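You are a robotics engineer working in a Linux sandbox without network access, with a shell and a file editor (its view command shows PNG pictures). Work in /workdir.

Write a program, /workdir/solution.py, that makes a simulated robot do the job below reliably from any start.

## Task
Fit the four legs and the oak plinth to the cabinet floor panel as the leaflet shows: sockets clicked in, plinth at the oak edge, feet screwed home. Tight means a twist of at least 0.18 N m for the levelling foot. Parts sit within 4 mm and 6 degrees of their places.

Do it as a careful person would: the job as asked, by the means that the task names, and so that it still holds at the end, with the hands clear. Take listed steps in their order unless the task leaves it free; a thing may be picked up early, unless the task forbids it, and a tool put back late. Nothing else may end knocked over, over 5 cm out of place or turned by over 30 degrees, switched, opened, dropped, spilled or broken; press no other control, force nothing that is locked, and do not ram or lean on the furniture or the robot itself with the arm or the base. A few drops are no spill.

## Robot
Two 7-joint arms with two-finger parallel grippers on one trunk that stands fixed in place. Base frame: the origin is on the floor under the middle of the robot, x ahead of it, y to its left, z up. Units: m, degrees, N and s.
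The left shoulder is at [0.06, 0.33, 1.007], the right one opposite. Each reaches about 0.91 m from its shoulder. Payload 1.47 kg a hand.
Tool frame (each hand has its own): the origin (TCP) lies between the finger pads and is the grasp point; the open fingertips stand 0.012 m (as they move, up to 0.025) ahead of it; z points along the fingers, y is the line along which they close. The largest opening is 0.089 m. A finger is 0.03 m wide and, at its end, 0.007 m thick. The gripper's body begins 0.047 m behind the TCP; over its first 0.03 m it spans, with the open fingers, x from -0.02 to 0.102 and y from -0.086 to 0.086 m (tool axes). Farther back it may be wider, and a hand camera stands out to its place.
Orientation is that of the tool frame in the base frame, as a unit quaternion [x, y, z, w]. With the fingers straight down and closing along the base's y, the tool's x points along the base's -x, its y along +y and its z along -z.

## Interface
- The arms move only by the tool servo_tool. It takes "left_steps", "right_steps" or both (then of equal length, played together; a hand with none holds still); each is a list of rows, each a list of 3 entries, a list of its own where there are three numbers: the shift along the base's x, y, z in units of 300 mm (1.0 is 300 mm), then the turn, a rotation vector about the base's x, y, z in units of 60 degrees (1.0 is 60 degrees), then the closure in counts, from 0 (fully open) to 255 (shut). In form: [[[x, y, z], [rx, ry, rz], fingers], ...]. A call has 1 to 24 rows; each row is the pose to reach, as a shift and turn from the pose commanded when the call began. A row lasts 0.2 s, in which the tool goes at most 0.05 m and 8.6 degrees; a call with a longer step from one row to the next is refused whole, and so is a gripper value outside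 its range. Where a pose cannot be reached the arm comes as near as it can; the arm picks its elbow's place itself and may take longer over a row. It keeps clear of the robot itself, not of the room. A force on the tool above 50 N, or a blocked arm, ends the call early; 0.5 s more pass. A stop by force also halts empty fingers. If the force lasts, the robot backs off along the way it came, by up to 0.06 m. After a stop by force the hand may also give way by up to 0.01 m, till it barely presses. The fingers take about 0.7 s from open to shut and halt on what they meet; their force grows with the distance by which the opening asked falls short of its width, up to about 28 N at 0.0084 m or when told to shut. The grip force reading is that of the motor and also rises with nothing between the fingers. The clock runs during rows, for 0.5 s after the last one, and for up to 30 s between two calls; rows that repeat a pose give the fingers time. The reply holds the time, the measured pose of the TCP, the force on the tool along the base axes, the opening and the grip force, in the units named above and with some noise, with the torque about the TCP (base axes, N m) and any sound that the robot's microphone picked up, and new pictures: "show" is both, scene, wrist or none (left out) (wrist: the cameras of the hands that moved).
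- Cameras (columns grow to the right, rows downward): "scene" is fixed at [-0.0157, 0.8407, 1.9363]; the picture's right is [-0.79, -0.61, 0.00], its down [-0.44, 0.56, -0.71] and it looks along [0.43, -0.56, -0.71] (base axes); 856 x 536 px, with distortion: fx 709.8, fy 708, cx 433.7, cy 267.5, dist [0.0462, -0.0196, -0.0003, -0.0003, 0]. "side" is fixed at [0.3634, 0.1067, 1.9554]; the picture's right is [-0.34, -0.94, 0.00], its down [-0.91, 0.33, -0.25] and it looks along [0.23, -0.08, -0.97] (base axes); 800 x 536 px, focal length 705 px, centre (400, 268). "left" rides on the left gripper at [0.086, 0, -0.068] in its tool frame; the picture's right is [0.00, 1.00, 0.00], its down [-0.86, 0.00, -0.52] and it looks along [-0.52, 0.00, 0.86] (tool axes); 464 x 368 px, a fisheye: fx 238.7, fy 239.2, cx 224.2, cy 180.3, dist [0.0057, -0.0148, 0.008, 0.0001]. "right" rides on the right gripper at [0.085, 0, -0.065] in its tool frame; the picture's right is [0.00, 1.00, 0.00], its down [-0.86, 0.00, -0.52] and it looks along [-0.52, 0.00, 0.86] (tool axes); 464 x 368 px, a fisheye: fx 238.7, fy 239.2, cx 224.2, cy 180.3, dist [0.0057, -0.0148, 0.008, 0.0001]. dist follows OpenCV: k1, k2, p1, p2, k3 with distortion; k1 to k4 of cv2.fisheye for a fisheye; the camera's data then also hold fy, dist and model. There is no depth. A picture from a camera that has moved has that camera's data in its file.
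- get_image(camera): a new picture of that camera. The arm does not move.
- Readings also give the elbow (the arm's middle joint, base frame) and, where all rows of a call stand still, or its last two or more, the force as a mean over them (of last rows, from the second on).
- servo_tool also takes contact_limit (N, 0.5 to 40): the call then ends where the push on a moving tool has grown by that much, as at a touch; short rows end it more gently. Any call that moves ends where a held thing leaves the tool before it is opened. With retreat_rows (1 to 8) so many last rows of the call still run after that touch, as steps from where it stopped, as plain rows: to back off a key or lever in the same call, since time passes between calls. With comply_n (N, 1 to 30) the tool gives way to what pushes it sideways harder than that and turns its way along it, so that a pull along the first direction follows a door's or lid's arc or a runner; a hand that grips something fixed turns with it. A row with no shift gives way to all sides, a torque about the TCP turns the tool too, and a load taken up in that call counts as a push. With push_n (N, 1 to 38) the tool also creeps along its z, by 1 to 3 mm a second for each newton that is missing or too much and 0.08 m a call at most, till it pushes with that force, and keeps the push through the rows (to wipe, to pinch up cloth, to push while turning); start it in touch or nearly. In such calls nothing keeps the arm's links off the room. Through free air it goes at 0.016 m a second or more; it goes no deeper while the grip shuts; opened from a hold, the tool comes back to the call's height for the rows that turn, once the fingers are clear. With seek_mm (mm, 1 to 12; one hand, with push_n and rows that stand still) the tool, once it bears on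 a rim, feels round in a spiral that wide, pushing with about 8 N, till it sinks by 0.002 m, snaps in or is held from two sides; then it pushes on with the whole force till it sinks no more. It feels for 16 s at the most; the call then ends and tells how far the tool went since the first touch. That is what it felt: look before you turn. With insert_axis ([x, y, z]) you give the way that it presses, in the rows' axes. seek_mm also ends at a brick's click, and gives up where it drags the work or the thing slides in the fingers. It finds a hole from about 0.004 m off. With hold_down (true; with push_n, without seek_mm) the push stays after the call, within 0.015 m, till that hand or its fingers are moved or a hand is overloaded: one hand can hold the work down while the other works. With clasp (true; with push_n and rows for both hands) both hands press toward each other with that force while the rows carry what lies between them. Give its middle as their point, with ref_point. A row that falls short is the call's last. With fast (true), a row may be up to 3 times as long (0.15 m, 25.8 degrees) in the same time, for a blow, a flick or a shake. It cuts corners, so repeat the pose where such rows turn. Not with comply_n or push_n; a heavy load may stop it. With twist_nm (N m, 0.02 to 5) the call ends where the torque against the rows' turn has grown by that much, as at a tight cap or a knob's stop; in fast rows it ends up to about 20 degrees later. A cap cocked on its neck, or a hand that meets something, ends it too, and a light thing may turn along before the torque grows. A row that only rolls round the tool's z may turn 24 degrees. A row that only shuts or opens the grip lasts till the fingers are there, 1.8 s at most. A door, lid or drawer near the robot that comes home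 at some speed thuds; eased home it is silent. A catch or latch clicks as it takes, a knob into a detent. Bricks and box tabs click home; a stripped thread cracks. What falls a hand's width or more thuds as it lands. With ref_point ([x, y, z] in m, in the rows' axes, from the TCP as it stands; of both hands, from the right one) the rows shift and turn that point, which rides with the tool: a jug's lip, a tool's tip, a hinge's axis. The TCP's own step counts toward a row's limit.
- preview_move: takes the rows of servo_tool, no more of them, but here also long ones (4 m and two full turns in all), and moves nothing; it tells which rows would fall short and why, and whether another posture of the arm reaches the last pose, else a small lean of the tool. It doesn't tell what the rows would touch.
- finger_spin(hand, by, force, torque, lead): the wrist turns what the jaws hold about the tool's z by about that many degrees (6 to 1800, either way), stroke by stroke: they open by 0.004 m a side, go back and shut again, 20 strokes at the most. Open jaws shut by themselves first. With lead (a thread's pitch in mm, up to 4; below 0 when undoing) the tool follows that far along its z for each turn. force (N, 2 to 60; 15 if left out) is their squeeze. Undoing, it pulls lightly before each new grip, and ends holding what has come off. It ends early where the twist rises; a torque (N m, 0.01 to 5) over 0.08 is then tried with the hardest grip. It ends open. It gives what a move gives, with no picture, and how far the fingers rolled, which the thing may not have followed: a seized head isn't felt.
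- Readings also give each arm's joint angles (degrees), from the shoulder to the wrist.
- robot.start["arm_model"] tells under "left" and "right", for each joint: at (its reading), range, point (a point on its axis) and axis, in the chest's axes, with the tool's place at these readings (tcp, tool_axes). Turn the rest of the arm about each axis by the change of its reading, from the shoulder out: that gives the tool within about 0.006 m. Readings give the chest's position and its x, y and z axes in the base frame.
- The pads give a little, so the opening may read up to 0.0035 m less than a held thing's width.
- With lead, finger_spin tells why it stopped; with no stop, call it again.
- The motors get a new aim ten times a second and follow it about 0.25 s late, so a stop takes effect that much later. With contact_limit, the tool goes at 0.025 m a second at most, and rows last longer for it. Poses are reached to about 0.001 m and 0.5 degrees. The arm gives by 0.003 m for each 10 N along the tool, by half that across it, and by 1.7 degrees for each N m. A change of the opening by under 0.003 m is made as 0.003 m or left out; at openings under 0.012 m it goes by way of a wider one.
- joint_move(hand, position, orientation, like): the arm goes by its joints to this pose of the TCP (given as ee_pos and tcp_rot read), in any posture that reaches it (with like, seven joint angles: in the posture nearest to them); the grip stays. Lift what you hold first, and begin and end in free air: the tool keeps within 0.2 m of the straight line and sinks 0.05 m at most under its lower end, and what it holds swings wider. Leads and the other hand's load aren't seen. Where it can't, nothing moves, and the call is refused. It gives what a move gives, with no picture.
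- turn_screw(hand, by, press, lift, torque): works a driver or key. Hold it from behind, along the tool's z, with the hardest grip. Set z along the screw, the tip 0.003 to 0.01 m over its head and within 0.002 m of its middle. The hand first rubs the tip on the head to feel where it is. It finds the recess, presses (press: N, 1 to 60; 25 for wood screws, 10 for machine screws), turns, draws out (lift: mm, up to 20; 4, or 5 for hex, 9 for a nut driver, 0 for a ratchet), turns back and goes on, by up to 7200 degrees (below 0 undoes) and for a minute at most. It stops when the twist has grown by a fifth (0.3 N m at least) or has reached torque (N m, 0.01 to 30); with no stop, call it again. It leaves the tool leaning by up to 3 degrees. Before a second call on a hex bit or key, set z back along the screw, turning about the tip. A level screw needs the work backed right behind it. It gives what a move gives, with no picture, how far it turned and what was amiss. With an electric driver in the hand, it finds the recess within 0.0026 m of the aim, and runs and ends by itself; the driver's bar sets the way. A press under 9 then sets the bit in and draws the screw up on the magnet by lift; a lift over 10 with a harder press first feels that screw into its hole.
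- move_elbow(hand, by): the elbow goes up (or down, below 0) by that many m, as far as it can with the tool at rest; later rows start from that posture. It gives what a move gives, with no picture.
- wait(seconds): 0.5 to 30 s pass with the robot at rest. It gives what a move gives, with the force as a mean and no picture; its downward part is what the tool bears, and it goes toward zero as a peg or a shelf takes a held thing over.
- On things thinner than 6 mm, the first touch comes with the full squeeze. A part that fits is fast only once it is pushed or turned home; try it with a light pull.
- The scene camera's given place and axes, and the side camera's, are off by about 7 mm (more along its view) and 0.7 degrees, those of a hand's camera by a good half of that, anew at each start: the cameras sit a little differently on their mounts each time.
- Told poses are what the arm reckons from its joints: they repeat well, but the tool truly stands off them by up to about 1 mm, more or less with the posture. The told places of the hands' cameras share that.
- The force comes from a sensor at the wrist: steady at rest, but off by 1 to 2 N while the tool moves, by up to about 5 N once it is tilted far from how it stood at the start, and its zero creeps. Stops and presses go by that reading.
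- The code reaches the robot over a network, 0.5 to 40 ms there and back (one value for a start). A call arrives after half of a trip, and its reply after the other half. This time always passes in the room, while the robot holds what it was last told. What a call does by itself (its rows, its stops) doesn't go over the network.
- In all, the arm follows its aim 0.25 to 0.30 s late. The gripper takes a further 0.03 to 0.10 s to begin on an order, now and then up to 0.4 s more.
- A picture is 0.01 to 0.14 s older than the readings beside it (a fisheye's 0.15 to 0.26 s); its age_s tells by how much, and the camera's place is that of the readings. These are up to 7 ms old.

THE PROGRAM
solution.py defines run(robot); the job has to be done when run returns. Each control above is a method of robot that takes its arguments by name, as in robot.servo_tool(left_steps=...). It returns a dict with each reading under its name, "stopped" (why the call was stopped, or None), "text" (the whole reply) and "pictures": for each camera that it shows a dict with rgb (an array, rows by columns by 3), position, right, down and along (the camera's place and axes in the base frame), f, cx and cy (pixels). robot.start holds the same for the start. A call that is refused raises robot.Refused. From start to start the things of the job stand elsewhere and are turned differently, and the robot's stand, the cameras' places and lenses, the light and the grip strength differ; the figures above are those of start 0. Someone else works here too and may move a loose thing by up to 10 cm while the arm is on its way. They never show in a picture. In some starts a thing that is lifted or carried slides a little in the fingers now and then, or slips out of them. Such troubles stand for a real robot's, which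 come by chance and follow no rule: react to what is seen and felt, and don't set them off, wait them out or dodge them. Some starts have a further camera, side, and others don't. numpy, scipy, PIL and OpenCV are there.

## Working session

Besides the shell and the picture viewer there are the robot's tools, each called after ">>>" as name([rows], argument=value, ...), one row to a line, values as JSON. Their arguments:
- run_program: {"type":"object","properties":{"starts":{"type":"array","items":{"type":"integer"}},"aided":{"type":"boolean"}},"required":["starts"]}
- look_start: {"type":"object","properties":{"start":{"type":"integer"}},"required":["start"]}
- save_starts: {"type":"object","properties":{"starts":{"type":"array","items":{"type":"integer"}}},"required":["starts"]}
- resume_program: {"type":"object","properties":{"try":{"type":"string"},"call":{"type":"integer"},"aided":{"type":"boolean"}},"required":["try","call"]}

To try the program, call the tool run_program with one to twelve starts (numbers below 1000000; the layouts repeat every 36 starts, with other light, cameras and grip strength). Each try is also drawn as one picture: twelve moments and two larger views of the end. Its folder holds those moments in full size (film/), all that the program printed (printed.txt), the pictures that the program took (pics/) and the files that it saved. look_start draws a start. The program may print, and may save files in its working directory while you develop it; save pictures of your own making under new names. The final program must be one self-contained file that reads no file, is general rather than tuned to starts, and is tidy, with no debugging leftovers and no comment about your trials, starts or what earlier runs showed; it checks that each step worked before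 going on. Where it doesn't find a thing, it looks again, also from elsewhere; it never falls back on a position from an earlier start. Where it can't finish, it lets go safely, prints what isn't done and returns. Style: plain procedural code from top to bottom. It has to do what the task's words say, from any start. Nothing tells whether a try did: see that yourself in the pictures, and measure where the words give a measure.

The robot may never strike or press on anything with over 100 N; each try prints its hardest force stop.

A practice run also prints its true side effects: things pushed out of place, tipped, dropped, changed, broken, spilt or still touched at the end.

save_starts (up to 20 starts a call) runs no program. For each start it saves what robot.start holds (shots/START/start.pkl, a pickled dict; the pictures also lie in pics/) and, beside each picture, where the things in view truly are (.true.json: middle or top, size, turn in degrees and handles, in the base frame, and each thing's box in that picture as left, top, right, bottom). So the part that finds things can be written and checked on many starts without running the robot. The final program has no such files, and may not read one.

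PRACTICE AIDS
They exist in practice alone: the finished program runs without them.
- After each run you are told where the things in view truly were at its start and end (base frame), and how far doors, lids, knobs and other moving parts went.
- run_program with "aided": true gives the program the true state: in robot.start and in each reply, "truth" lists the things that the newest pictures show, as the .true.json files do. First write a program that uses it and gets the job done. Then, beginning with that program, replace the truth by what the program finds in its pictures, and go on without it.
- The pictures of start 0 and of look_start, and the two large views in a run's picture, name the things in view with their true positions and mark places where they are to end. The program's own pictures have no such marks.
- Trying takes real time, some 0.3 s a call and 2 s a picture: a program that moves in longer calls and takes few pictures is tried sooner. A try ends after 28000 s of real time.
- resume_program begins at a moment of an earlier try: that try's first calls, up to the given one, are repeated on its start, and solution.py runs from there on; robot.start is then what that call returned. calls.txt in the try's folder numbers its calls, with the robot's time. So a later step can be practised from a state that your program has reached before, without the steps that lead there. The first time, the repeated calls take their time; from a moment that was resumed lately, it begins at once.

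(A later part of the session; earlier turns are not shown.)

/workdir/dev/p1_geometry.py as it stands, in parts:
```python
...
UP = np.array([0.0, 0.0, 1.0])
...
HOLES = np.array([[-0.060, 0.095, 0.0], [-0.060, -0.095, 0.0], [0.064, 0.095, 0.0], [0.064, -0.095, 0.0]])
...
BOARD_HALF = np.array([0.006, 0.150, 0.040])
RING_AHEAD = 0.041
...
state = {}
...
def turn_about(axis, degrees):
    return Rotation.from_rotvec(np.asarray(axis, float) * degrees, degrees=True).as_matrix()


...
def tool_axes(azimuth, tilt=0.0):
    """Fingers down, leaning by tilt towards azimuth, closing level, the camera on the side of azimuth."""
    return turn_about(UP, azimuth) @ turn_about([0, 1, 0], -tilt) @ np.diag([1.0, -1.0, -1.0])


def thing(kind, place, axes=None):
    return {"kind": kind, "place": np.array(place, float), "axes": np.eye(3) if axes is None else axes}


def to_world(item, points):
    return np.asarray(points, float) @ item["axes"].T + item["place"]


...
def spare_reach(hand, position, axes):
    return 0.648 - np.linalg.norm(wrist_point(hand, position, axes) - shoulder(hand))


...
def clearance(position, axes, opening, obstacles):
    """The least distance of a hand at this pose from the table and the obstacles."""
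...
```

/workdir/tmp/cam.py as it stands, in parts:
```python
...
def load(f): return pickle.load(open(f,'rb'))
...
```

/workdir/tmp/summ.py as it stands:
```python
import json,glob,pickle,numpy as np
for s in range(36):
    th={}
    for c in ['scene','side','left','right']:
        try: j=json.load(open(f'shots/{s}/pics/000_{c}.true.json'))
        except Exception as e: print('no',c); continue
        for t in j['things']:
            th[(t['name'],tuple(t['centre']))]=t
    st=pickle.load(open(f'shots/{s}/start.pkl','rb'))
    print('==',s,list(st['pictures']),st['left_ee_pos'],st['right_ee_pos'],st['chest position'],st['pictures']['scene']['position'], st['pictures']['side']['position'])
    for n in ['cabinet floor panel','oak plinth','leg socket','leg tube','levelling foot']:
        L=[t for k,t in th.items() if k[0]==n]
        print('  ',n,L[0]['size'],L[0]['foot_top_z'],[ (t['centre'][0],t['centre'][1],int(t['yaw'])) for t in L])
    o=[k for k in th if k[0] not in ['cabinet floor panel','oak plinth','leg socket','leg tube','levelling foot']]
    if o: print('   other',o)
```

```bash
cd /workdir; cat tmp/pair.py; cat tmp/kin.py; cat tmp/cam.py; cat tmp/calib.py; cat tmp/m2.py; cat tmp/mont.py
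```

```text
import sys,pickle,time,types
exec(open('/workdir/dev/p1_geometry.py').read())
st=pickle.load(open('/workdir/shots/0/start.pkl','rb'))
state.update({'robot':types.SimpleNamespace(start=st),'last':st,'hand points':{},'table':0.74})
print(len(hand_points(0.05)))
for px,py in ((0.625,-0.015),(0.61,-0.015),(0.66,-0.015)):
  panel=thing('panel',[px,py,0.758]); H=to_world(panel,HOLES)
  pl=thing('plinth',to_world(panel,[-0.060-RING_AHEAD,0,0]))
  for k in range(4):
    others=[panel,pl]+[thing(n,H[j]+UP*z) for j in range(4) if j!=k for n,z in(('tube',0.006),('foot',0.085),('socket',-0.012))]
    holder='left' if HOLES[k,1]>0 else 'right'; turner=OTHER[holder]; best=[]
    holds=[]
    for az in range(-140,-39,10):
        for tl in (75,82,89):
            R=tool_axes(az*SIDE[holder],tl); p=H[k]+UP*(0.069 if k<2 else 0.05)-0.012*R[:,2]
            c=clearance(p,R,0.044,others+[thing('foot',H[k]+UP*0.085)]); s=spare_reach(holder,p,R)
            if c>0.002 and s>0.008: holds.append((az*SIDE[holder],tl,p,R,c,s))
    P=H[k]+UP*(0.085+0.038)
    for tt in (0,15,22,30,40):
        A=np.arange(-150,151,10)
        ok=[spare_reach(turner,P+UP*0.03,tool_axes(a,tt))>0.008 and clearance(P,tool_axes(a,tt),0.066,others)>0.006 for a in A]
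        for az,tl,p,R,c,s in holds:
            g=np.array([hands_gap((P,tool_axes(a,tt)),0.066,(p,R),0.03) if o else -1 for a,o in zip(A,ok)])
            w=np.array([g[i:i+5].min() for i in range(len(A)-4)]); i=w.argmax()
            best.append((round(min(w[i],c+0.006),4),round(w[i],4),tt,A[i],az,tl,round(c,4),round(s,3)))
    best.sort(reverse=True); print(px,k,len(holds),[tuple(float(x) for x in b) for b in best[:3]])
import numpy as np, pickle
from scipy.spatial.transform import Rotation as Rot
st=pickle.load(open('/workdir/shots/0/start.pkl','rb'))
def fk(hand,q,model=st['arm_model'],full=False):
    m=model[hand]; R=np.eye(3); t=np.zeros(3); pts=[];axs=[]
    for i in range(7):
        a=np.array(m['axis'][i]); a/=np.linalg.norm(a); p=np.array(m['point'][i])
        pts.append(R@p+t+[0,0,1.007]); axs.append(R@a)
        Ri=Rot.from_rotvec(a*np.radians(q[i]-m['at'][i])).as_matrix()
        t=t+R@(p-Ri@p); R=R@Ri
    P=R@np.array(m['tcp'])+t+[0,0,1.007]; A=R@np.array(m['tool_axes']).T
    return (P,A,pts,axs) if full else (P,A)
if __name__=='__main__':
    np.set_printoptions(precision=4,suppress=True)
    for h in ['left','right']:
        P,A,pts,axs=fk(h,np.zeros(7),full=True)
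        print(h,P,A,sep='\n')
        for p,a in zip(pts,axs): print(p,a)
    for s in [1,4,6]:
        s2=pickle.load(open(f'/workdir/shots/{s}/start.pkl','rb'))
        for h in ['left','right']:
            print(s2[h+'_joint angles'],fk(h,s2[h+'_joint angles'])[0]-s2[h+'_ee_pos'])
    for s in range(0,36,3):
        s2=pickle.load(open(f'/workdir/shots/{s}/start.pkl','rb'))
        p=s2['pictures']['left']; q=s2['pictures']['right']
        print(s,p['rgb'].shape,p['f'],p.get('model'),np.array(p['position'])-s2['left_ee_pos'],p['along'],q['f'],np.array(q['position'])-s2['right_ee_pos'],q['along'],s2['pictures']['scene']['f'],s2['pictures']['scene']['rgb'].shape)
import numpy as np, pickle, cv2
from scipy.spatial.transform import Rotation as Rot
np.set_printoptions(precision=4,suppress=True,linewidth=200)
def load(f): return pickle.load(open(f,'rb'))
def camR(p):
    R=np.column_stack([p['right'],p['down'],p['along']]); U,_,V=np.linalg.svd(R); return U@V
def project(p,X,R=None,t=None):
    R=camR(p) if R is None else R; t=np.array(p['position']) if t is None else t
    c=(np.asarray(X)-t)@R; r=np.hypot(c[...,0],c[...,1])+1e-12; k=p.get('dist',np.zeros(5))
    if p.get('model')=='fisheye':
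        th=np.arctan2(r,c[...,2]); s=th*(1+k[0]*th**2+k[1]*th**4+k[2]*th**6+k[3]*th**8)/r
    else:
        q=(r/c[...,2])**2; s=(1+k[0]*q+k[1]*q*q)/c[...,2]
    return np.stack([p['f']*s*c[...,0]+p['cx'],p.get('fy',p['f'])*s*c[...,1]+p['cy']],-1)
def ortho(p,z,x0,x1,y0,y1,res=0.0005,R=None,t=None):
    xs=np.arange(x1,x0,-res); ys=np.arange(y1,y0,-res)
    X,Y=np.meshgrid(xs,ys,indexing='ij'); uv=project(p,np.stack([X,Y,np.full_like(X,z)],-1),R,t).astype(np.float32)
    return cv2.remap(p['rgb'],uv[...,0],uv[...,1],cv2.INTER_CUBIC)
def grid(im,x1,y1,res,step=0.01):
    im=im.copy()
    for i in range(0,im.shape[0],int(round(step/res))):
        im[i,::6]=(255,255,0); 
        if (i//int(round(step/res)))%5==0: cv2.putText(im,'%.2f'%(x1-i*res),(0,i+10),0,0.4,(0,255,255))
    for j in range(0,im.shape[1],int(round(step/res))):
        im[::6,j]=(255,255,0)
        if (j//int(round(step/res)))%5==0: cv2.putText(im,'%.2f'%(y1-j*res),(j,22),0,0.4,(0,255,255))
    return im
def save(f,im): cv2.imwrite(f,im[...,::-1])
from cam import *
from scipy.optimize import least_squares
from scipy import ndimage as ni
def toolpose(p): return np.array(p['tcp']),Rot.from_quat(p['quat']).as_matrix()
def campose(p,x):
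    R=camR(p); return R@Rot.from_rotvec(x[3:6]).as_matrix(), np.array(p['position'])+R@x[:3]
def sample(im,uv): return ni.map_coordinates(im,[uv[...,1],uv[...,0]],order=1,mode='nearest')
def hole_centre(p,x,c,rad=0.0075):
    R,t=campose(p,x); g=p['rgb'].astype(float).mean(2); c=np.array(c,float)
    s=np.arange(-0.025,0.025,0.0005); X,Y=np.meshgrid(s,s,indexing='ij')
    uv=project(p,np.stack([X+c[0],Y+c[1],0*X+c[2]],-1),R,t)
    if uv.min()<0 or uv[...,0].max()>463 or uv[...,1].max()>330: return None
    o=sample(g,uv); w=np.percentile(o,80)
    if np.percentile(o,15)<0.7*w: return None
    m=o<0.8*w
    if m.sum()<200: return None
    c[:2]+=[X[m].mean(),Y[m].mean()]
    for it in range(3):
        a=np.linspace(0,2*np.pi,32,endpoint=False); d=np.stack([np.cos(a),np.sin(a),0*a],-1); r=np.arange(0.003,0.0135,0.0002)
        pr=sample(g,project(p,c+d[:,None]*r[None,:,None],R,t))
        lo=pr[:,5:12].mean(1); hi=pr[:,-8:].mean(1)
        e=r[-1]-(((pr-lo[:,None])/(hi-lo)[:,None])[:,8:].sum(1))*0.0002
        A=np.column_stack([d[:,0],d[:,1],np.ones(32)]); sol=np.linalg.lstsq(A,e,rcond=None)[0]; c[:2]+=sol[:2]
    return project(p,c,R,t),sol[2],np.std(A@sol-e)
def calibrate(pics,H,verbose=True):
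    x=np.zeros(6); H=np.array(H,float)
    for it in range(2):
        obs=[]
        for i,p in enumerate(pics):
            for k in range(4):
                o=hole_centre(p,x,H[k])
                if o is not None and o[2]<0.0008: obs.append((i,k)+o)
        def res(v):
            return np.concatenate([project(pics[i],v[6:].reshape(4,3)[k],*campose(pics[i],v[:6]))-uv for i,k,uv,_,_ in obs])
        s=least_squares(res,np.r_[x,H.ravel()],loss='soft_l1',f_scale=0.5,x_scale=0.001); x=s.x[:6]; H=s.x[6:].reshape(4,3)
    if verbose:
        print('n',len(obs),'rms',np.sqrt(np.mean(s.fun**2)),'x',x[:3]*1000,np.degrees(x[3:]),'rad',np.median([o[3] for o in obs]));print(H)
        print('sd',np.sqrt(np.diag(np.linalg.inv(s.jac.T@s.jac)))[:6]*1000*0.3)
        r=s.fun.reshape(-1,2)
        for i in range(len(pics)): print(i,[tuple(np.round(r[j],1).tolist()) for j,o in enumerate(obs) if o[0]==i])
    return x,H
if __name__=='__main__':
    d='../runs/004_start0/'; H=[[0.721+a,-0.051+b,0.758] for a in(-0.060,0.064) for b in(0.095,-0.095)]
    out={}
    for h in 'lr':
        pics=[load(d+f'v_cal{h}{k}.pkl') for k in range(8)]
        out[h]=calibrate(pics,H)[0]
        for p in pics[:3]:
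            t,R=toolpose(p); print(R.T@(np.array(p['position'])-t),R.T@p['along'])
    pickle.dump(out,open('cal0.pkl','wb'))
from calib import *
cal=load('cal0.pkl'); d='../runs/003_start0/'
def g(im,gam=0.55): return (255*(im/255.)**gam).astype(np.uint8)
def circ(c,r,n=40):
    a=np.linspace(0,2*np.pi,n); return np.array(c)+r*np.stack([np.cos(a),np.sin(a),0*a],-1)
def box(x0,x1,y0,y1,z0,z1):
    o=[];s=np.linspace(0,1,30)[:,None]
    C=np.array([[x,y,z] for x in(x0,x1) for y in(y0,y1) for z in(z0,z1)])
    for i in range(8):
        for j in range(i):
            if (C[i]!=C[j]).sum()==1: o.append(C[i]+s*(C[j]-C[i]))
    return o
def over(p,x,curves,crop,k=4):
    im=cv2.resize(g(p['rgb']),None,fx=k,fy=k,interpolation=cv2.INTER_CUBIC)
    for c in curves:
        for u in project(p,c,*campose(p,x)): cv2.circle(im,tuple(np.round((u+0.5)*k-0.5).astype(int).tolist()),1,(255,0,0),-1)
    return im[crop[1]*k:crop[3]*k,crop[0]*k:crop[2]*k]
if __name__=='__main__':
    cv=box(0.565,0.865,-0.453,-0.441,0.748,0.828)
    for s in(-1,1):
        for z,r in((0.788,0.017),(0.788,0.021),(0.776,0.021)): cv.append(circ([0.715+s*0.095,-0.406,z],r))
    for f in [(0.673,-0.27),(0.766,-0.262),(0.589,-0.277)]:
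        for z,r in((0.774,0.026),(0.762,0.027),(0.74,0.018)): cv.append(circ([*f,z],r))
    a=over(load(d+'v_R1.pkl'),cal['r'],cv,(200,0,370,320)); b=over(load(d+'v_R3.pkl'),cal['r'],cv,(70,0,400,320))
    save('a.png',np.hstack([a,b]))
    p=load(d+'v_R0.pkl'); q=load(d+'v_L0.pkl')
    save('b.png',np.hstack([grid(ortho(q,0.74,0.4,1.2,0.0,0.8,0.002,*campose(q,cal['l'])),1.2,0.8,0.002,0.02),grid(ortho(p,0.74,0.4,1.2,-0.8,0.0,0.002,*campose(p,cal['r'])),1.2,0.0,0.002,0.02)]))
import sys,pickle,numpy as np
from PIL import Image,ImageDraw
def load(f):
    return Image.fromarray(pickle.load(open(f,'rb'))['rgb']) if f.endswith('.pkl') else Image.open(f).convert('RGB')
out,cols,scale=sys.argv[1],int(sys.argv[2]),float(sys.argv[3]); fs=sys.argv[4:]
ims=[load(f) for f in fs]; w=int(max(i.width for i in ims)*scale); h=int(max(i.height for i in ims)*scale)
M=Image.new('RGB',(w*cols,h*((len(ims)+cols-1)//cols)))
for k,i in enumerate(ims):
    i=i.resize((int(i.width*scale),int(i.height*scale)),Image.LANCZOS); ImageDraw.Draw(i).text((3,3),fs[k].split('/')[-1],fill=(255,255,0))
    M.paste(i,((k%cols)*w,(k//cols)*h))
M.save(out)
```

View /workdir/start0/pics/000_scene.png

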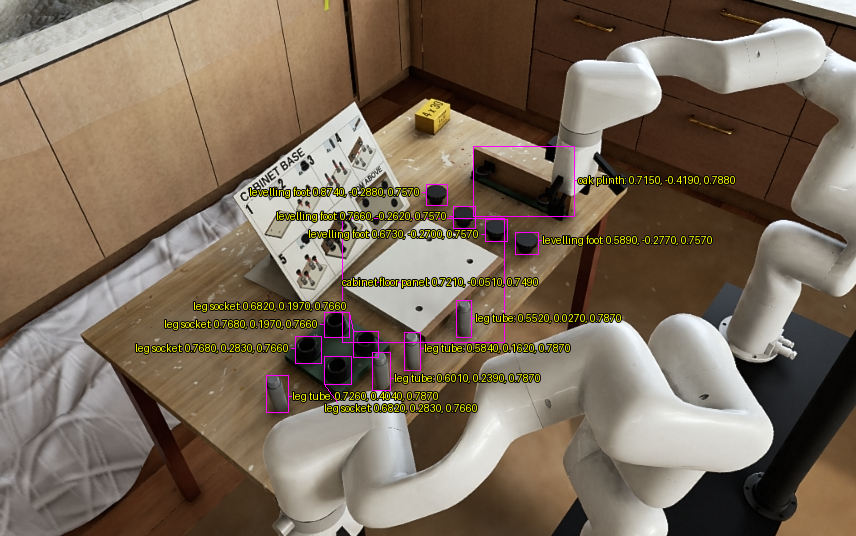

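```bash
cd /workdir; ls runs/003_start0 runs/004_start0 runs/008_start0 runs/009_start0 | tr '\n' ' '; python3 - <<'E'
import pickle,json
st=pickle.load(open('shots/0/start.pkl','rb'))
print(st.keys())
print(st['text'][:3000])
print(st['arm_model']['left'])
print(open('shots/0/pics/'+[f for f in __import__('os').listdir('shots/0/pics') if 'scene.true' in f][0]).read()[:2500])
E
```

```text
runs/003_start0: calls.txt film film.png pics printed.txt solution.py v_C0.pkl v_C1.pkl v_L0.pkl v_L1.pkl v_L2.pkl v_L3.pkl v_R0.pkl v_R1.pkl v_R2.pkl v_R3.pkl v_R4.pkl v_R5.pkl v_R6.pkl v_S0.pkl v_S1.pkl  runs/004_start0: calls.txt film film.png pics printed.txt solution.py v_call0.pkl v_call1.pkl v_call2.pkl v_call3.pkl v_call4.pkl v_call5.pkl v_call6.pkl v_call7.pkl v_calr0.pkl v_calr1.pkl v_calr2.pkl v_calr3.pkl v_calr4.pkl v_calr5.pkl v_calr6.pkl v_calr7.pkl v_s0.pkl v_s1.pkl v_s2.pkl v_s3.pkl v_s4.pkl v_s5.pkl v_s6.pkl v_s7.pkl v_s8.pkl v_s9.pkl  runs/008_start0: calls.txt film film.png pics printed.txt solution.py  runs/009_start0: calls.txt film film.png pics printed.txt solution.py v_c-120.pkl v_c-70.pkl v_h-120.pkl v_h-70.pkl dict_keys(['stopped', 'text', 'time', 'left_ee_pos', 'left_tcp_rot', 'left_wrist_force', 'left_ft_torque', 'left_grip_width', 'left_grip_force', 'left_joint angles', 'left_elbow', 'right_ee_pos', 'right_tcp_rot', 'right_wrist_force', 'right_ft_torque', 'right_grip_width', 'right_grip_force', 'right_joint angles', 'right_elbow', 'chest position', 'chest axes', 'pictures', 'arm_model'])
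time: 0.0
left_ee_pos: [0.3289, 0.6266, 1.0259]
left_tcp_rot: [0.0, 1.0, 0.0, 0.0]
left_wrist_force: [0.0, 0.0, 0.0]
left_ft_torque: [0.0, 0.0, 0.0]
left_grip_width: 0.0888
left_grip_force: 0.0
left_joint angles: [-56.1, -15.2, 7.4, 122.9, 2.0, 72.2, 130.4]
left_elbow: [0.0509, 0.3042, 1.3028]
right_ee_pos: [0.437, -0.1514, 1.0538]
right_tcp_rot: [0.0, 1.0, 0.0, 0.0]
right_wrist_force: [0.0, 0.0, 0.0]
right_ft_torque: [0.0, 0.0, 0.0]
right_grip_width: 0.0888
right_grip_force: 0.1
right_joint angles: [86.4, -21.4, -51.6, 114.9, -16.9, 79.2, -139.9]
right_elbow: [0.0961, -0.409, 1.2919]
chest position: [0.0001, -0.0001, 1.007]
chest axes: [[1.0, -0.0002, 0.0], [0.0002, 1.0, 0.0], [0.0, 0.0, 1.0]]
{'at': [-56.09, -15.19, 7.36, 122.88, 2.01, 72.19, 130.44], 'range': [[-175.0, 175.0], [-116.0, 118.0], [-175.0, 175.0], [-3.0, 181.0], [-175.0, 175.0], [-95.0, 178.0], [-175.0, 175.0]], 'point': [[0.06, 0.33, 0.0], [0.06, 0.33, 0.0], [0.0172, 0.2663, 0.2828], [0.0508, 0.3042, 0.2964], [0.2796, 0.5688, 0.2655], [0.2796, 0.5688, 0.2655], [0.3288, 0.6268, 0.1685]], 'axis': [[0.0, 0.0, -1.0], [-0.8299, 0.5578, 0.0], [0.1462, 0.2175, -0.9651], [-0.7541, 0.6559, 0.0336], [-0.6171, -0.7251, 0.3056], [-0.7615, 0.6481, 0.0002], [0.0, -0.0003, 1.0]], 'slides': [False, False, False, False, False, False, False], 'tcp': [0.3288, 0.6268, 0.0187], 'tool_axes': [[-1.0, -0.0007, 0.0], [-0.0007, 1.0, 0.0003], [0.0, 0.0003, -1.0]]}
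{"time_s": 0.0, "things": [{"name": "cabinet floor panel", "centre": [0.721, -0.051, 0.749], "size": [0.3, 0.244, 0.018], "yaw": -90.0, "tilt": 0, "foot_top_z": [0.74, 0.758], "box": [342, 218, 504, 342]}, {"name": "leg tube", "centre": [0.552, 0.027, 0.787], "size": [0.03, 0.03, 0.093], "yaw": -110.0, "tilt": 0, "foot_top_z": [0.74, 0.833], "box": [456, 300, 471, 337]}, {"name": "leg tube", "centre": [0.584, 0.162, 0.787], "size": [0.03, 0.03, 0.093], "yaw": -93.0, "tilt": 0, "foot_top_z": [0.74, 0.833], "box": [404, 332, 420, 370]}, {"name": "leg tube", "centre": [0.601, 0.239, 0.787], "size": [0.03, 0.03, 0.093], "yaw": -71.0, "tilt": 0, "foot_top_z": [0.74, 0.833], "box": [372, 352, 390, 390]}, {"name": "leg tube", "centre": [0.726, 0.404, 0.787], "size": [0.03, 0.03, 0.093], "yaw": -104.0, "tilt": 0, "foot_top_z": [0.74, 0.833], "box": [266, 375, 288, 412]}, {"name": "oak plinth", "centre": [0.715, -0.419, 0.788], "size": [0.3, 0.068, 0.08], "yaw": 0.0, "tilt": 0, "foot_top_z": [0.748, 0.828], "box": [473, 146, 574, 216]}, {"name": "leg socket", "centre": [0.682, 0.283, 0.766], "size": [0.054, 0.054, 0.04], "yaw": -90.0, "tilt": 0, "foot_top_z": [0.746, 0.786], "box": [324, 356, 351, 384]}, {"name": "levelling foot", "centre": [0.589, -0.277, 0.757], "size": [0.054, 0.054, 0.034], "yaw": -69.0, "tilt": 0, "foot_top_z": [0.74, 0.774], "box": [515, 232, 538, 254]}, {"name": "leg socket", "centre": [0.682, 0.197, 0.766], "size": [0.054, 0.054, 0.04], "yaw": -90.0, "tilt": 0, "foot_top_z": [0.746, 0.786], "box": [353, 331, 378, 357]}, {"name": "levelling foot", "centre": [0.673, -0.27, 0.757], "size": [0.054, 0.054, 0.034], "yaw": -103.0, "tilt": 0, "foot_top_z": [0.74, 0.774], "box": [485, 219, 507, 241]}, {"name": "leg socket", "centre": [0.768, 0.283, 0.766], "size":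 [0.054, 0.054, 0.04], "yaw": -90.0, "tilt": 0, "foot_top_z": [0.746, 0.786], "box": [295, 336, 321, 363]}, {"name": "levelling foot", "centre": [0.766, -0.262, 0.757], "size": [0.054, 0.054, 0.034], "yaw": -87.0, "tilt": 0, "foot_top_z": [0.74, 0.774], "box": [453, 206, 475, 228]}, {"name": "leg socket", "centre": [0.768, 0.197, 0.766], "size": [0.054, 0.054, 0.04], "yaw": -90.0, "tilt": 0, "foot_top_z": [0.746, 0.786], "box": [324, 312, 349, 337]}, {"name": "levelling foot", "centre": [0.874, -0.288, 0.757], "size": [0.054, 0.054, 0.034], "yaw": -106.0, "tilt": 0, "foot_top_z": [0.74, 0.774], "box": [426, 184, 447, 205]}]}
```

```bash
cd /workdir; python3 tmp/mont.py tmp/a.png 3 1.0 runs/003_start0/v_{C0,C1,L0,L1,R0,R1,R3,R4,R5}.pkl; python3 tmp/mont.py tmp/b.png 2 1.0 runs/009_start0/v_*.pkl; ls runs/009_start0/film
```

```text
00_0s.png
01_7s.png
02_12s.png
03_17s.png
04_28s.png
05_33s.png
06_45s.png
07_45s.png
08_56s.png
09_61s.png
10_72s.png
11_74s.png
```

View /workdir/tmp/a.png

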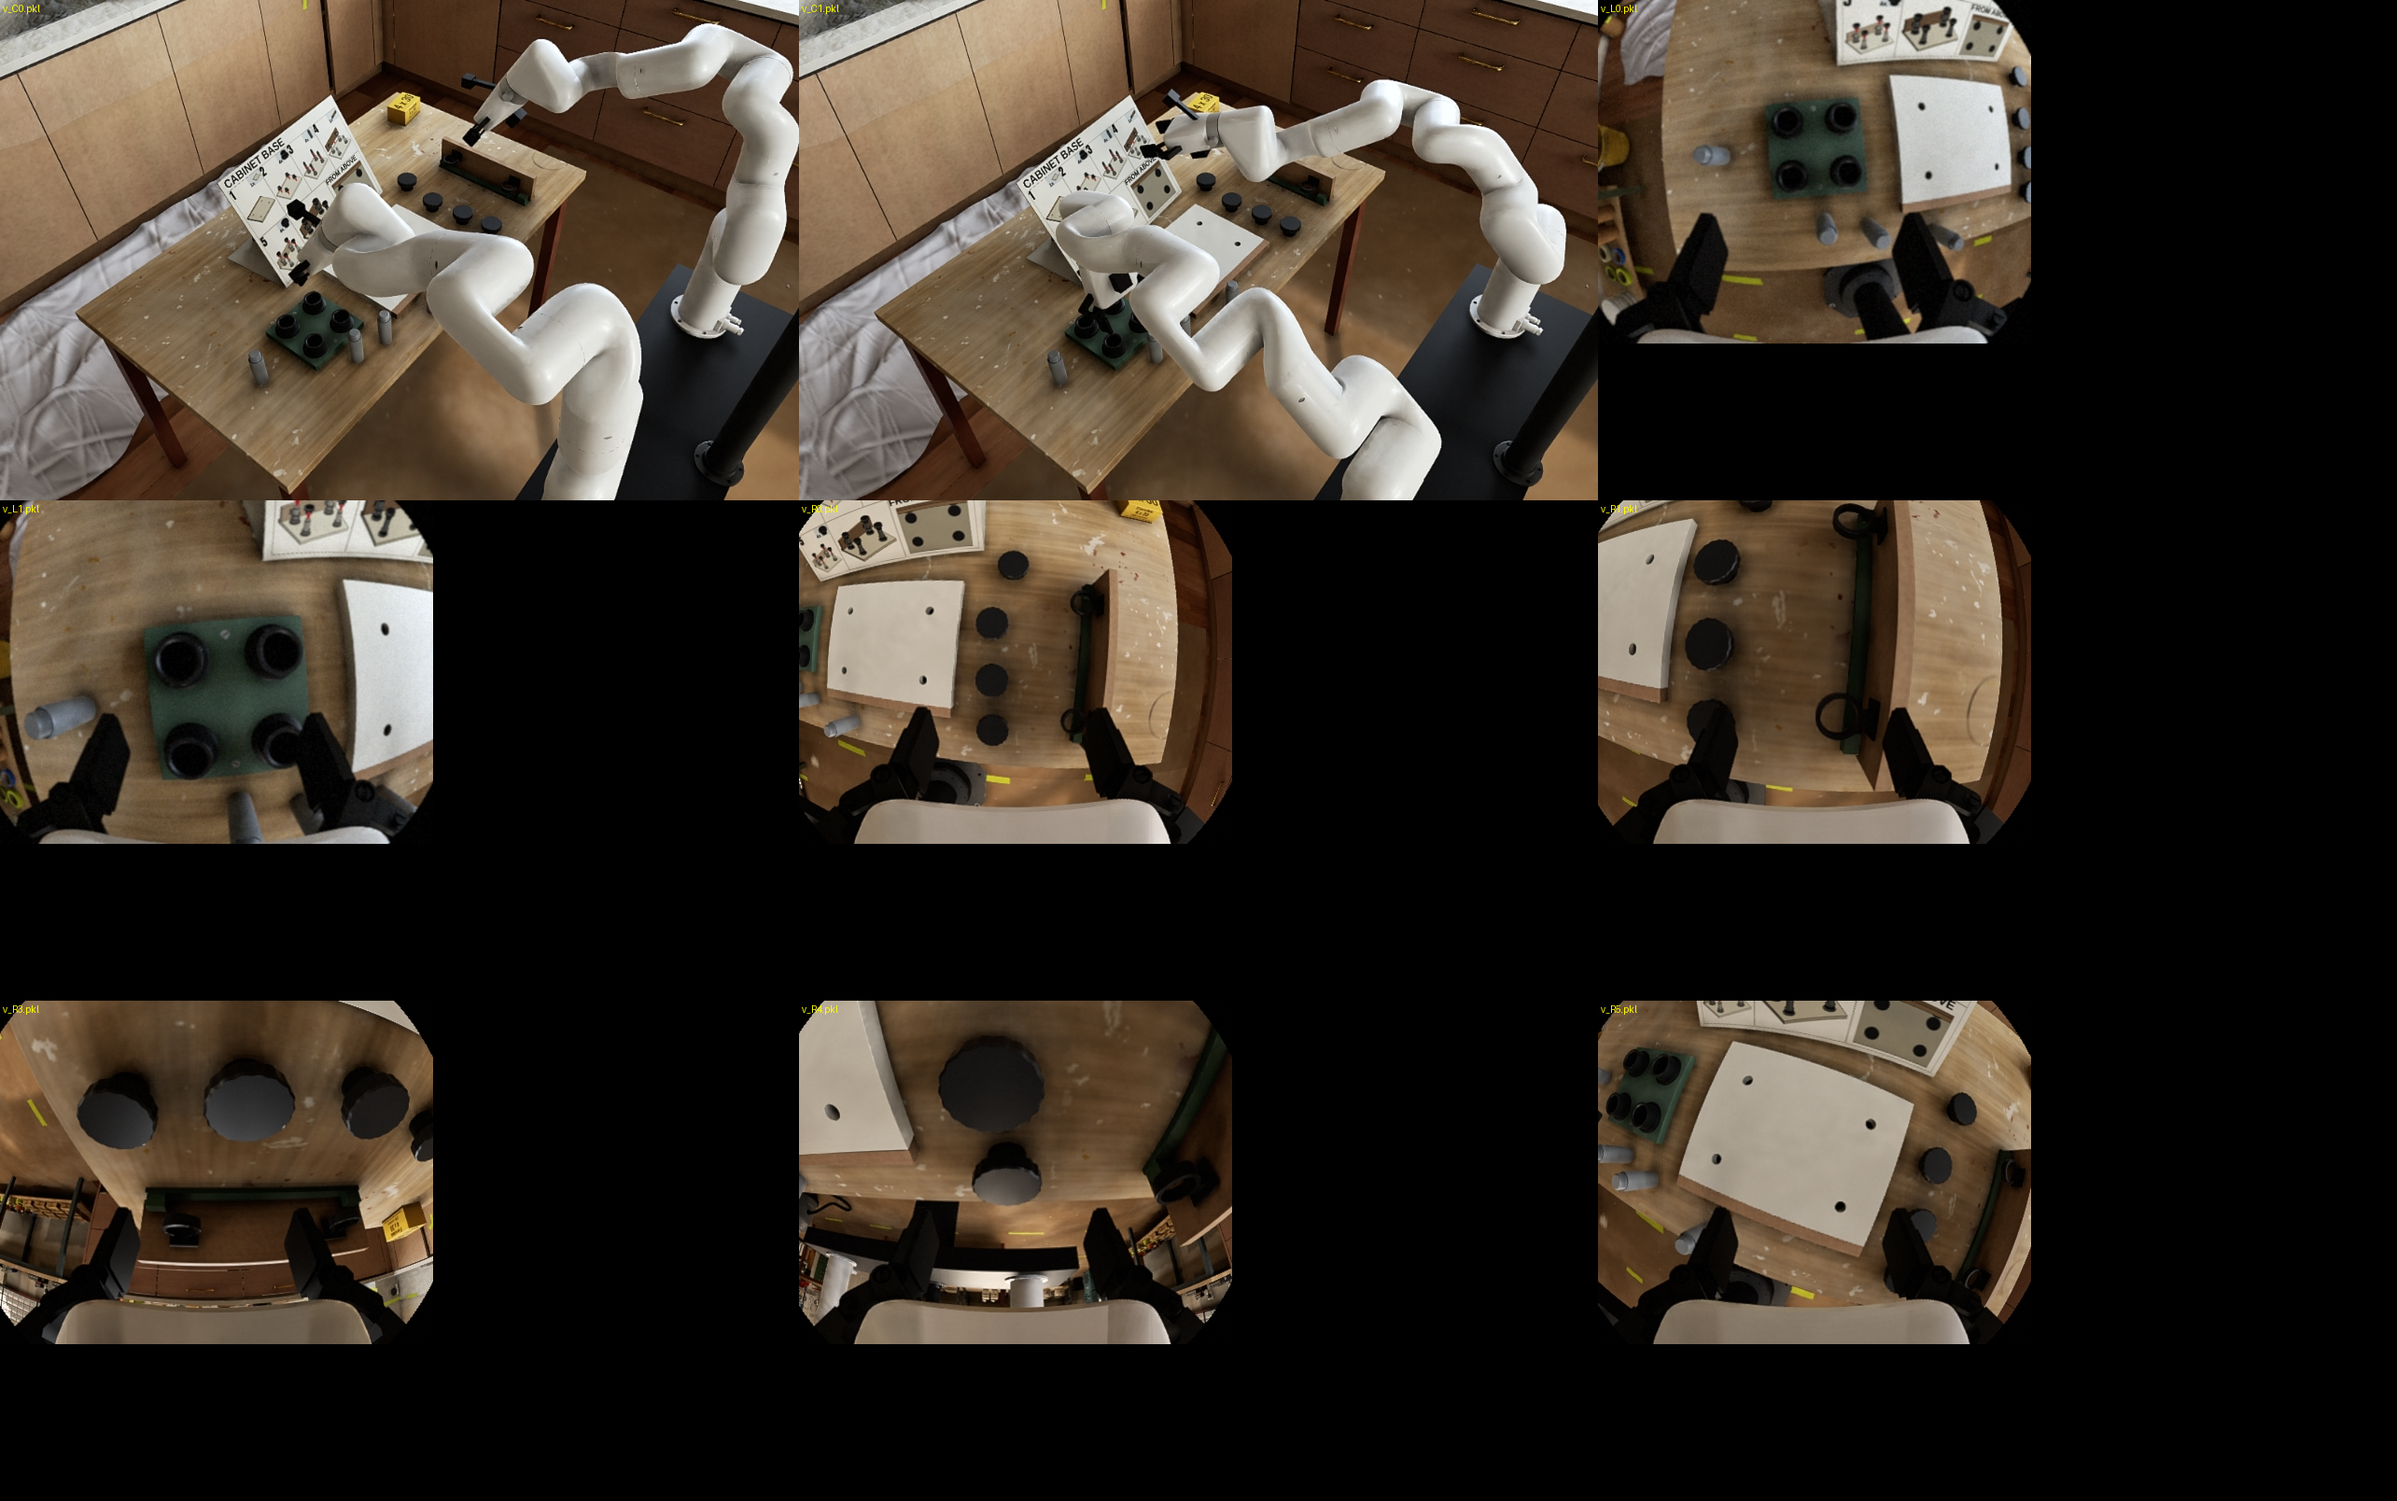

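View /workdir/tmp/b.png

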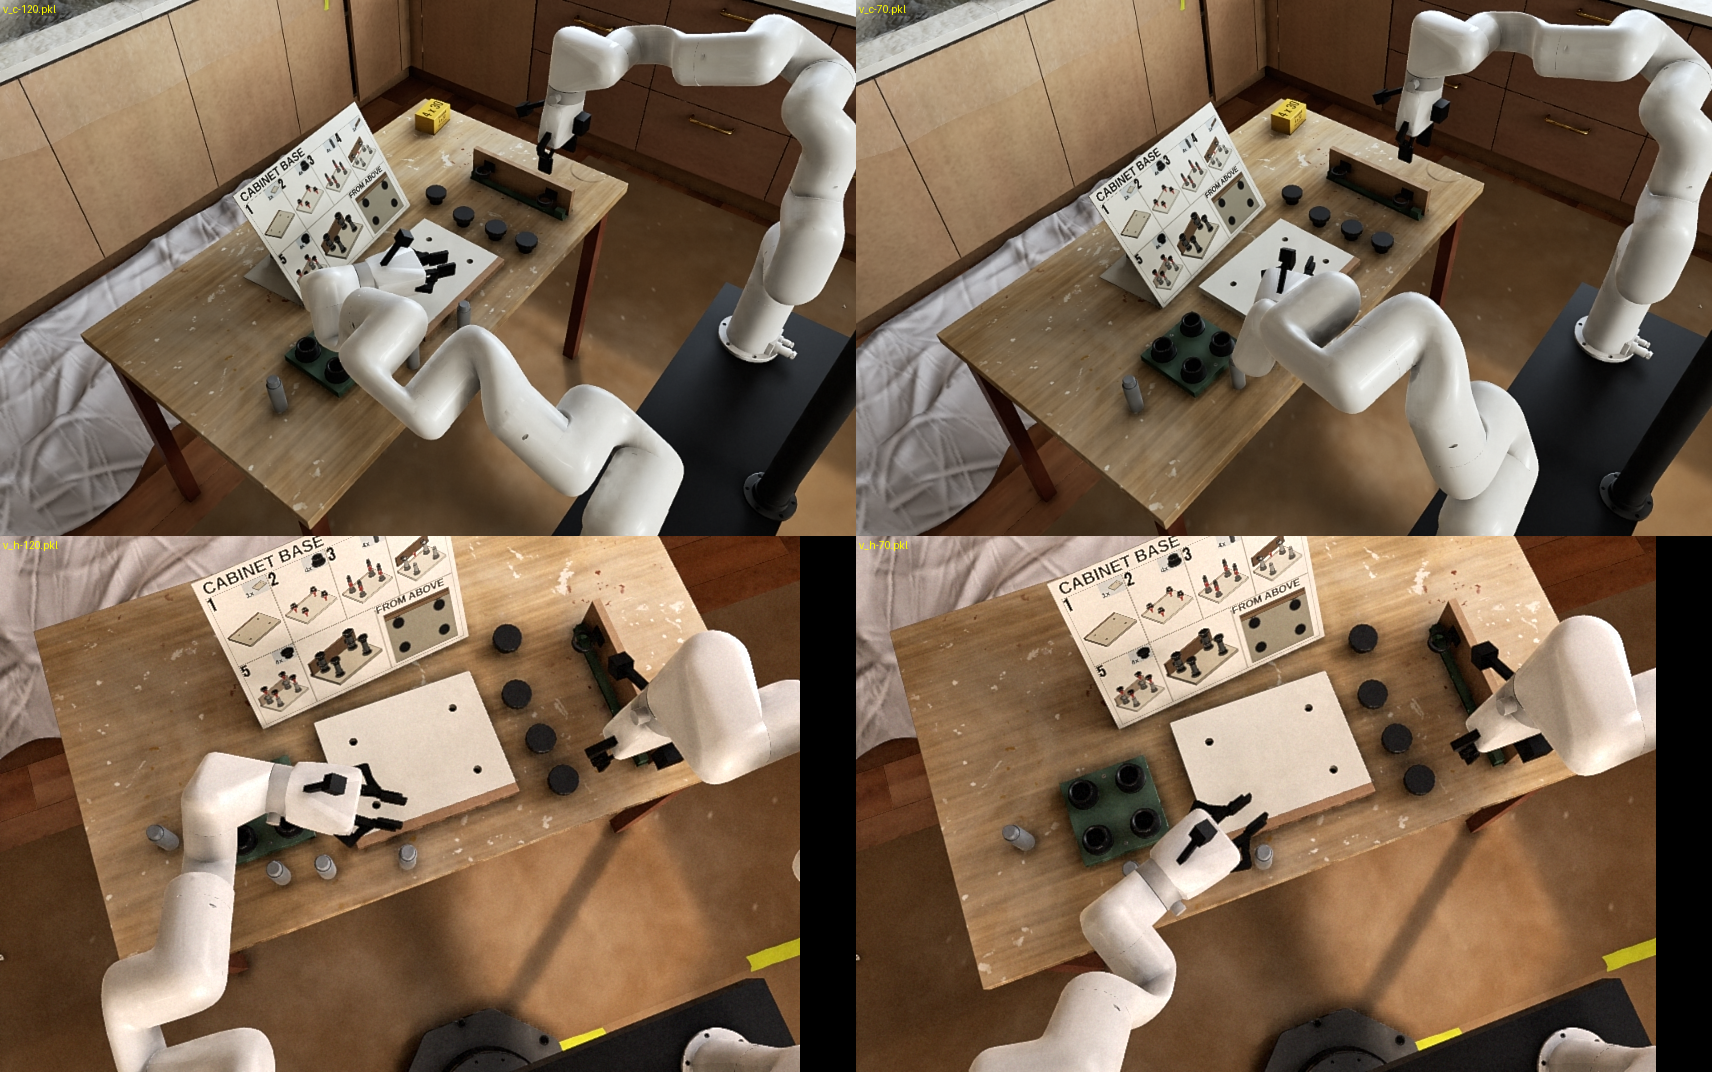

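```bash
cd /workdir; cat > tmp/pair2.py <<'E'
import sys,pickle,time,types
exec(open('/workdir/dev/p1_geometry.py').read())
st=pickle.load(open('/workdir/shots/0/start.pkl','rb'))
state.update({'robot':types.SimpleNamespace(start=st),'last':st,'hand points':{},'table':0.74})
for px,py,rot in ((0.625,-0.015,0),(0.64,-0.015,0),(0.61,-0.015,0),(0.64,-0.015,15)):
  panel=thing('panel',[px,py,0.758],turn_about(UP,rot)); H=to_world(panel,HOLES)
  pl=thing('plinth',to_world(panel,[-0.060-RING_AHEAD,0,0]),panel['axes'])
  k=0; print(px,rot)
  rear=[thing(n,H[2]+UP*z) for n,z in(('tube',0.006),('foot',0.085),('socket',-0.012))]
  board={'kind':'box','place':to_world(pl,[0,0,0.04]),'axes':pl['axes'],'half':BOARD_HALF}
  for az in range(-140,-99,5):
    R=tool_axes(az+rot,88); p=H[k]+UP*0.068-0.012*R[:,2]
    print('  ',az,'board %.4f rear %.4f reach %.3f'%(clearance(p,R,0.044,[board]),clearance(p,R,0.044,rear),spare_reach('left',p,R)))
E
python3 tmp/pair2.py; python3 tmp/summ.py | head -20 | cut -c1-400
```

```text
0.625 0
   -140 board 0.0068 rear -0.0015 reach -0.031
   -135 board 0.0056 rear 0.0058 reach -0.011
   -130 board 0.0045 rear 0.0130 reach 0.009
   -125 board 0.0038 rear 0.0197 reach 0.030
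   -120 board 0.0032 rear 0.0251 reach 0.052
   -115 board 0.0029 rear 0.0288 reach 0.074
   -110 board 0.0015 rear 0.0336 reach 0.096
   -105 board -0.0021 rear 0.0393 reach 0.119
   -100 board -0.0054 rear 0.0452 reach 0.141
0.64 0
   -140 board 0.0068 rear -0.0015 reach -0.046
   -135 board 0.0056 rear 0.0058 reach -0.026
   -130 board 0.0045 rear 0.0130 reach -0.005
   -125 board 0.0038 rear 0.0197 reach 0.016
   -120 board 0.0032 rear 0.0251 reach 0.037
   -115 board 0.0029 rear 0.0288 reach 0.059
   -110 board 0.0015 rear 0.0336 reach 0.082
   -105 board -0.0021 rear 0.0393 reach 0.104
   -100 board -0.0054 rear 0.0452 reach 0.127
0.61 0
   -140 board 0.0068 rear -0.0015 reach -0.016
   -135 board 0.0056 rear 0.0058 reach 0.003
   -130 board 0.0045 rear 0.0130 reach 0.024
   -125 board 0.0038 rear 0.0197 reach 0.045
   -120 board 0.0032 rear 0.0251 reach 0.066
   -115 board 0.0029 rear 0.0288 reach 0.088
   -110 board 0.0015 rear 0.0336 reach 0.111
   -105 board -0.0021 rear 0.0393 reach 0.133
   -100 board -0.0054 rear 0.0452 reach 0.155
0.64 15
   -140 board 0.0068 rear -0.0015 reach 0.037
   -135 board 0.0056 rear 0.0058 reach 0.059
   -130 board 0.0045 rear 0.0130 reach 0.081
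   -125 board 0.0038 rear 0.0197 reach 0.104
   -120 board 0.0032 rear 0.0251 reach 0.126
   -115 board 0.0029 rear 0.0288 reach 0.149
   -110 board 0.0015 rear 0.0336 reach 0.171
   -105 board -0.0021 rear 0.0393 reach 0.192
   -100 board -0.0054 rear 0.0452 reach 0.213
== 0 ['scene', 'right', 'left', 'side'] [0.3289, 0.6266, 1.0259] [0.437, -0.1514, 1.0538] [0.0001, -0.0001, 1.007] [-0.0157  0.8407  1.9363] [0.3634 0.1067 1.9554]
   cabinet floor panel [0.3, 0.244, 0.018] [0.74, 0.758] [(0.721, -0.051, -90)]
   oak plinth [0.3, 0.068, 0.08] [0.748, 0.828] [(0.715, -0.419, 0)]
   leg socket [0.054, 0.054, 0.04] [0.746, 0.786] [(0.682, 0.283, -90), (0.682, 0.197, -90), (0.768, 0.283, -90), (0.768, 0.197, -90)]
   leg tube [0.03, 0.03, 0.093] [0.74, 0.833] [(0.552, 0.027, -110), (0.584, 0.162, -93), (0.601, 0.239, -71), (0.726, 0.404, -104)]
   levelling foot [0.054, 0.054, 0.034] [0.74, 0.774] [(0.589, -0.277, -69), (0.673, -0.27, -103), (0.766, -0.262, -87), (0.874, -0.288, -106)]
== 1 ['scene', 'right', 'left', 'side'] [0.4857, 0.2766, 1.0082] [0.4455, -0.1241, 1.0459] [-0.0002, -0.0002, 1.0071] [ 0.4263 -0.7056  1.5528] [0.4622 0.1531 1.8353]
   cabinet floor panel [0.3, 0.244, 0.018] [0.74, 0.758] [(0.663, -0.058, -88)]
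   oak plinth [0.3, 0.068, 0.08] [0.748, 0.828] [(0.715, -0.419, 0)]
   leg socket [0.054, 0.054, 0.04] [0.746, 0.786] [(0.682, 0.283, -90), (0.682, 0.197, -90), (0.768, 0.283, -90), (0.768, 0.197, -90)]
   leg tube [0.03, 0.03, 0.093] [0.74, 0.833] [(0.583, 0.151, -110), (0.545, 0.224, -98), (0.587, 0.288, -75), (0.669, 0.374, -106)]
   levelling foot [0.054, 0.054, 0.034] [0.74, 0.774] [(0.593, -0.287, -89), (0.672, -0.263, -116), (0.756, -0.289, -93), (0.834, -0.293, -104)]
== 2 ['scene', 'right', 'left', 'side'] [0.4568, 0.2762, 0.9988] [0.4399, -0.1435, 1.0133] [-0.0002, 0.0002, 1.0068] [ 0.3777 -0.7222  1.4858] [0.3317 0.092  1.781 ]
   cabinet floor panel [0.3, 0.244, 0.018] [0.74, 0.758] [(0.675, -0.076, -100)]
   oak plinth [0.3, 0.068, 0.08] [0.748, 0.828] [(0.715, -0.419, 0)]
   leg socket [0.054, 0.054, 0.04] [0.746, 0.786] [(0.682, 0.283, -90), (0.682, 0.197, -90), (0.768, 0.283, -90), (0.768, 0.197, -90)]
   leg tube [0.03, 0.03, 0.093] [0.74, 0.833] [(0.556, 0.133, -83), (0.602, 0.214, -78), (0.59, 0.288, -117), (0.633, 0.351, -72)]
   levelling foot [0.054, 0.054, 0.034] [0.74, 0.774] [(0.584, -0.303, -83), (0.682, -0.295, -89), (0.758, -0.322, -83), (0.836, -0.331, -92)]
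== 3 ['scene', 'right', 'left', 'side'] [0.3396, 0.6174, 1.0198] [0.4189, -0.1966, 1.0318] [-0.0, -0.0001, 1.0072] [ 0.6009 -0.6676  1.6835] [0.2868 0.0595 1.9307]
   cabinet floor panel [0.3, 0.244, 0.018] [0.74, 0.758] [(0.681, -0.072, -85)]Traceback (most recent call last):
  File "/workdir/tmp/summ.py", line 13, in <module>
    print('  ',n,L[0]['size'],L[0]['foot_top_z'],[ (t['centre'][0],t['centre'][1],int(t['yaw'])) for t in L])
    ~~~~~^^^^^^^^^^^^^^^^^^^^^^^^^^^^^^^^^^^^^^^^^^^^^^^^^^^^^^^^^^^^^^^^^^^^^^^^^^^^^^^^^^^^^^^^^^^^^^^^^^^^
BrokenPipeError: [Errno 32] Broken pipe
```

```bash
cd /workdir; cat runs/008_start0/solution.py | sed -n '/^def run/,$p' | head -60; head -c 3000 runs/009_start0/printed.txt
```

```text
def run(robot):
    S['robot']=robot; S['last']=robot.wait(seconds=0.5); S['rightg']=255
    h='right'; H=np.array([0.6592,0.042,0])
    grip(h,50,2); move(h,H+[0,0,0.95]); move(h,[0.55,-0.30,1.02],toolR(0,0))
    h='left'
    move(h,H+[0,0,0.95],toolR(-25,0),g=40)
    move(h,H+[0,0,0.95],toolR(90,0))
    for s,F in enumerate([10,15,20,25,25]):
        for i in range(2): move(h,H+[0,0,0.882],toolR(90,0))
        brief(grip(h,255,4),h,H)
        brief(rel(h,[0,0,0],hold=6,push_n=F,tag='push%d'%F),h,H)
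        for k in range(6):
            brief(rel(h,[0,0,0],w=(0,0,-20),n=4,hold=0,push_n=F),h,H)
        brief(rel(h,[0,0,0],hold=8,push_n=1,tag='relax'),h,H)
        brief(grip(h,40,2),h,H)
jmove left t=3.2 [0.5502 0.2995 1.0201] F [-0.1  0.   0. ] T [-0.01 -0.01  0.  ] w 0.0888 0.1  
jmove right t=6.8 [ 0.5503 -0.3004  1.0198] F [-0.2  0.1 -0.6] T [-0.03 -0.03  0.  ] w 0.0888 0.0  
 left t=9.7 [0.6001 0.13   0.9606] F [-0.1  1.8  1.4] T [ 0.    0.05 -0.11] w 0.0297 0.1  
 left t=12.2 [0.605  0.0401 0.9257] F [1.3 0.1 1.3] T [ 0.18 -0.09 -0.16] w 0.0297 0.1  
[-4.3, 61.9, 17.3, 61.2, 59.1, 101.5, -122.6] [0.3429, 0.3351, 1.1007]
x right t=15.0 [ 0.5946 -0.025   1.1201] F [-0.4 -0.2  0.2] T [ 0.04 -0.06  0.  ] w 0.0648 0.1  
     >> ['right hand out of reach, approached as far as the arm can: row 10 (row 10: the arm is stretched; short by 0.028 m and 6.0 degrees)']
x right t=16.0 [ 0.5948 -0.0229  1.1207] F [-0.2 -0.3  0. ] T [ 0.04 -0.05  0.  ] w 0.0648 0.0  
     >> ['right hand out of reach, approached as far as the arm can: row 2 (row 2: the arm is stretched; short by 0.004 m and 7.0 degrees)']
{'stopped': None, 'text': 'right hand would fall short: row 1 (row 1: the arm is stretched; short by 0.048 m and 54.0 degrees; another posture of the arm reaches the last pose)', 'right hand would fall short': 'row 1 (row 1: the arm is stretched; short by 0.048 m and 54.0 degrees; another posture of the arm reaches the last pose)', 'pictures': {}}
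P -120 0 -135 right hand would fall short: row 1 (row 1: the arm is stretched; short by 0.048 m and 54.0 degrees; another posture of the arm reaches the last pose)
x right t=16.7 [ 0.5934 -0.0212  1.12  ] F [-0.4 -0.2  0.1] T [ 0.04 -0.06  0.  ] w 0.0648 0.0  
     >> ['right hand out of reach, approached as far as the arm can: row 1 (row 1: the arm is stretched; short by 0.005 m and 3.0 degrees)']
x right t=17.4 [ 0.5928 -0.0202  1.121 ] F [-0.2 -0.2 -0.4] T [ 0.04 -0.03  0.  ] w 0.0648 0.0  
     >> ['right hand out of reach, approached as far as the arm can: row 1 (row 1: the arm is stretched; short by 0.005 m and 3.0 degrees)']
P -120 0 -90 right hand would fall short: row 1 (row 1: the arm is stretched; short by 0.05 m and 19.0 degrees; another posture of the arm reaches the last pose)
x right t=18.2 [ 0.592  -0.0195  1.1191] F [-0.4 -0.1 -0.1] T [ 0.   -0.05 -0.02] w 0.0648 0.2  
     >> ['right hand out of reach, approached as far as the arm can: row 1 (row 1: the arm is stretched; short by 0.003 m and 3.0 degrees)']
x right t=18.9 [ 0.5924 -0.0171  1.1208] F [-0.6  0.  -0.1] T [-0.01 -0.08  0.  ] w 0.0648 0.0  
     >> ['right hand out of reach, approached as far as the arm can: row 1 (row 1: the arm is stretched; short by 0.006 m and 4.0 degrees)']
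P -120 0 -45 right hand would fall short: row 1 (row 1: the arm is stretched; short by 0.048 m and 17.0 degrees; another posture of the arm reaches the last pose)
x right t=19.8 [ 0.5917 -0.0161  1.1206] F [-0.4 -0.2  0.1] T [ 0.03 -0.07  0.  ] w 0.0648 0.0  
     >> ['right hand out of reach, approached as far as the arm can: row 2 (row 2: the arm is stretched; short by 0.004 m and 7.0 degrees)']
x right t=20.8 [ 0.5917 -0.0143  1.1204] F [-0
```

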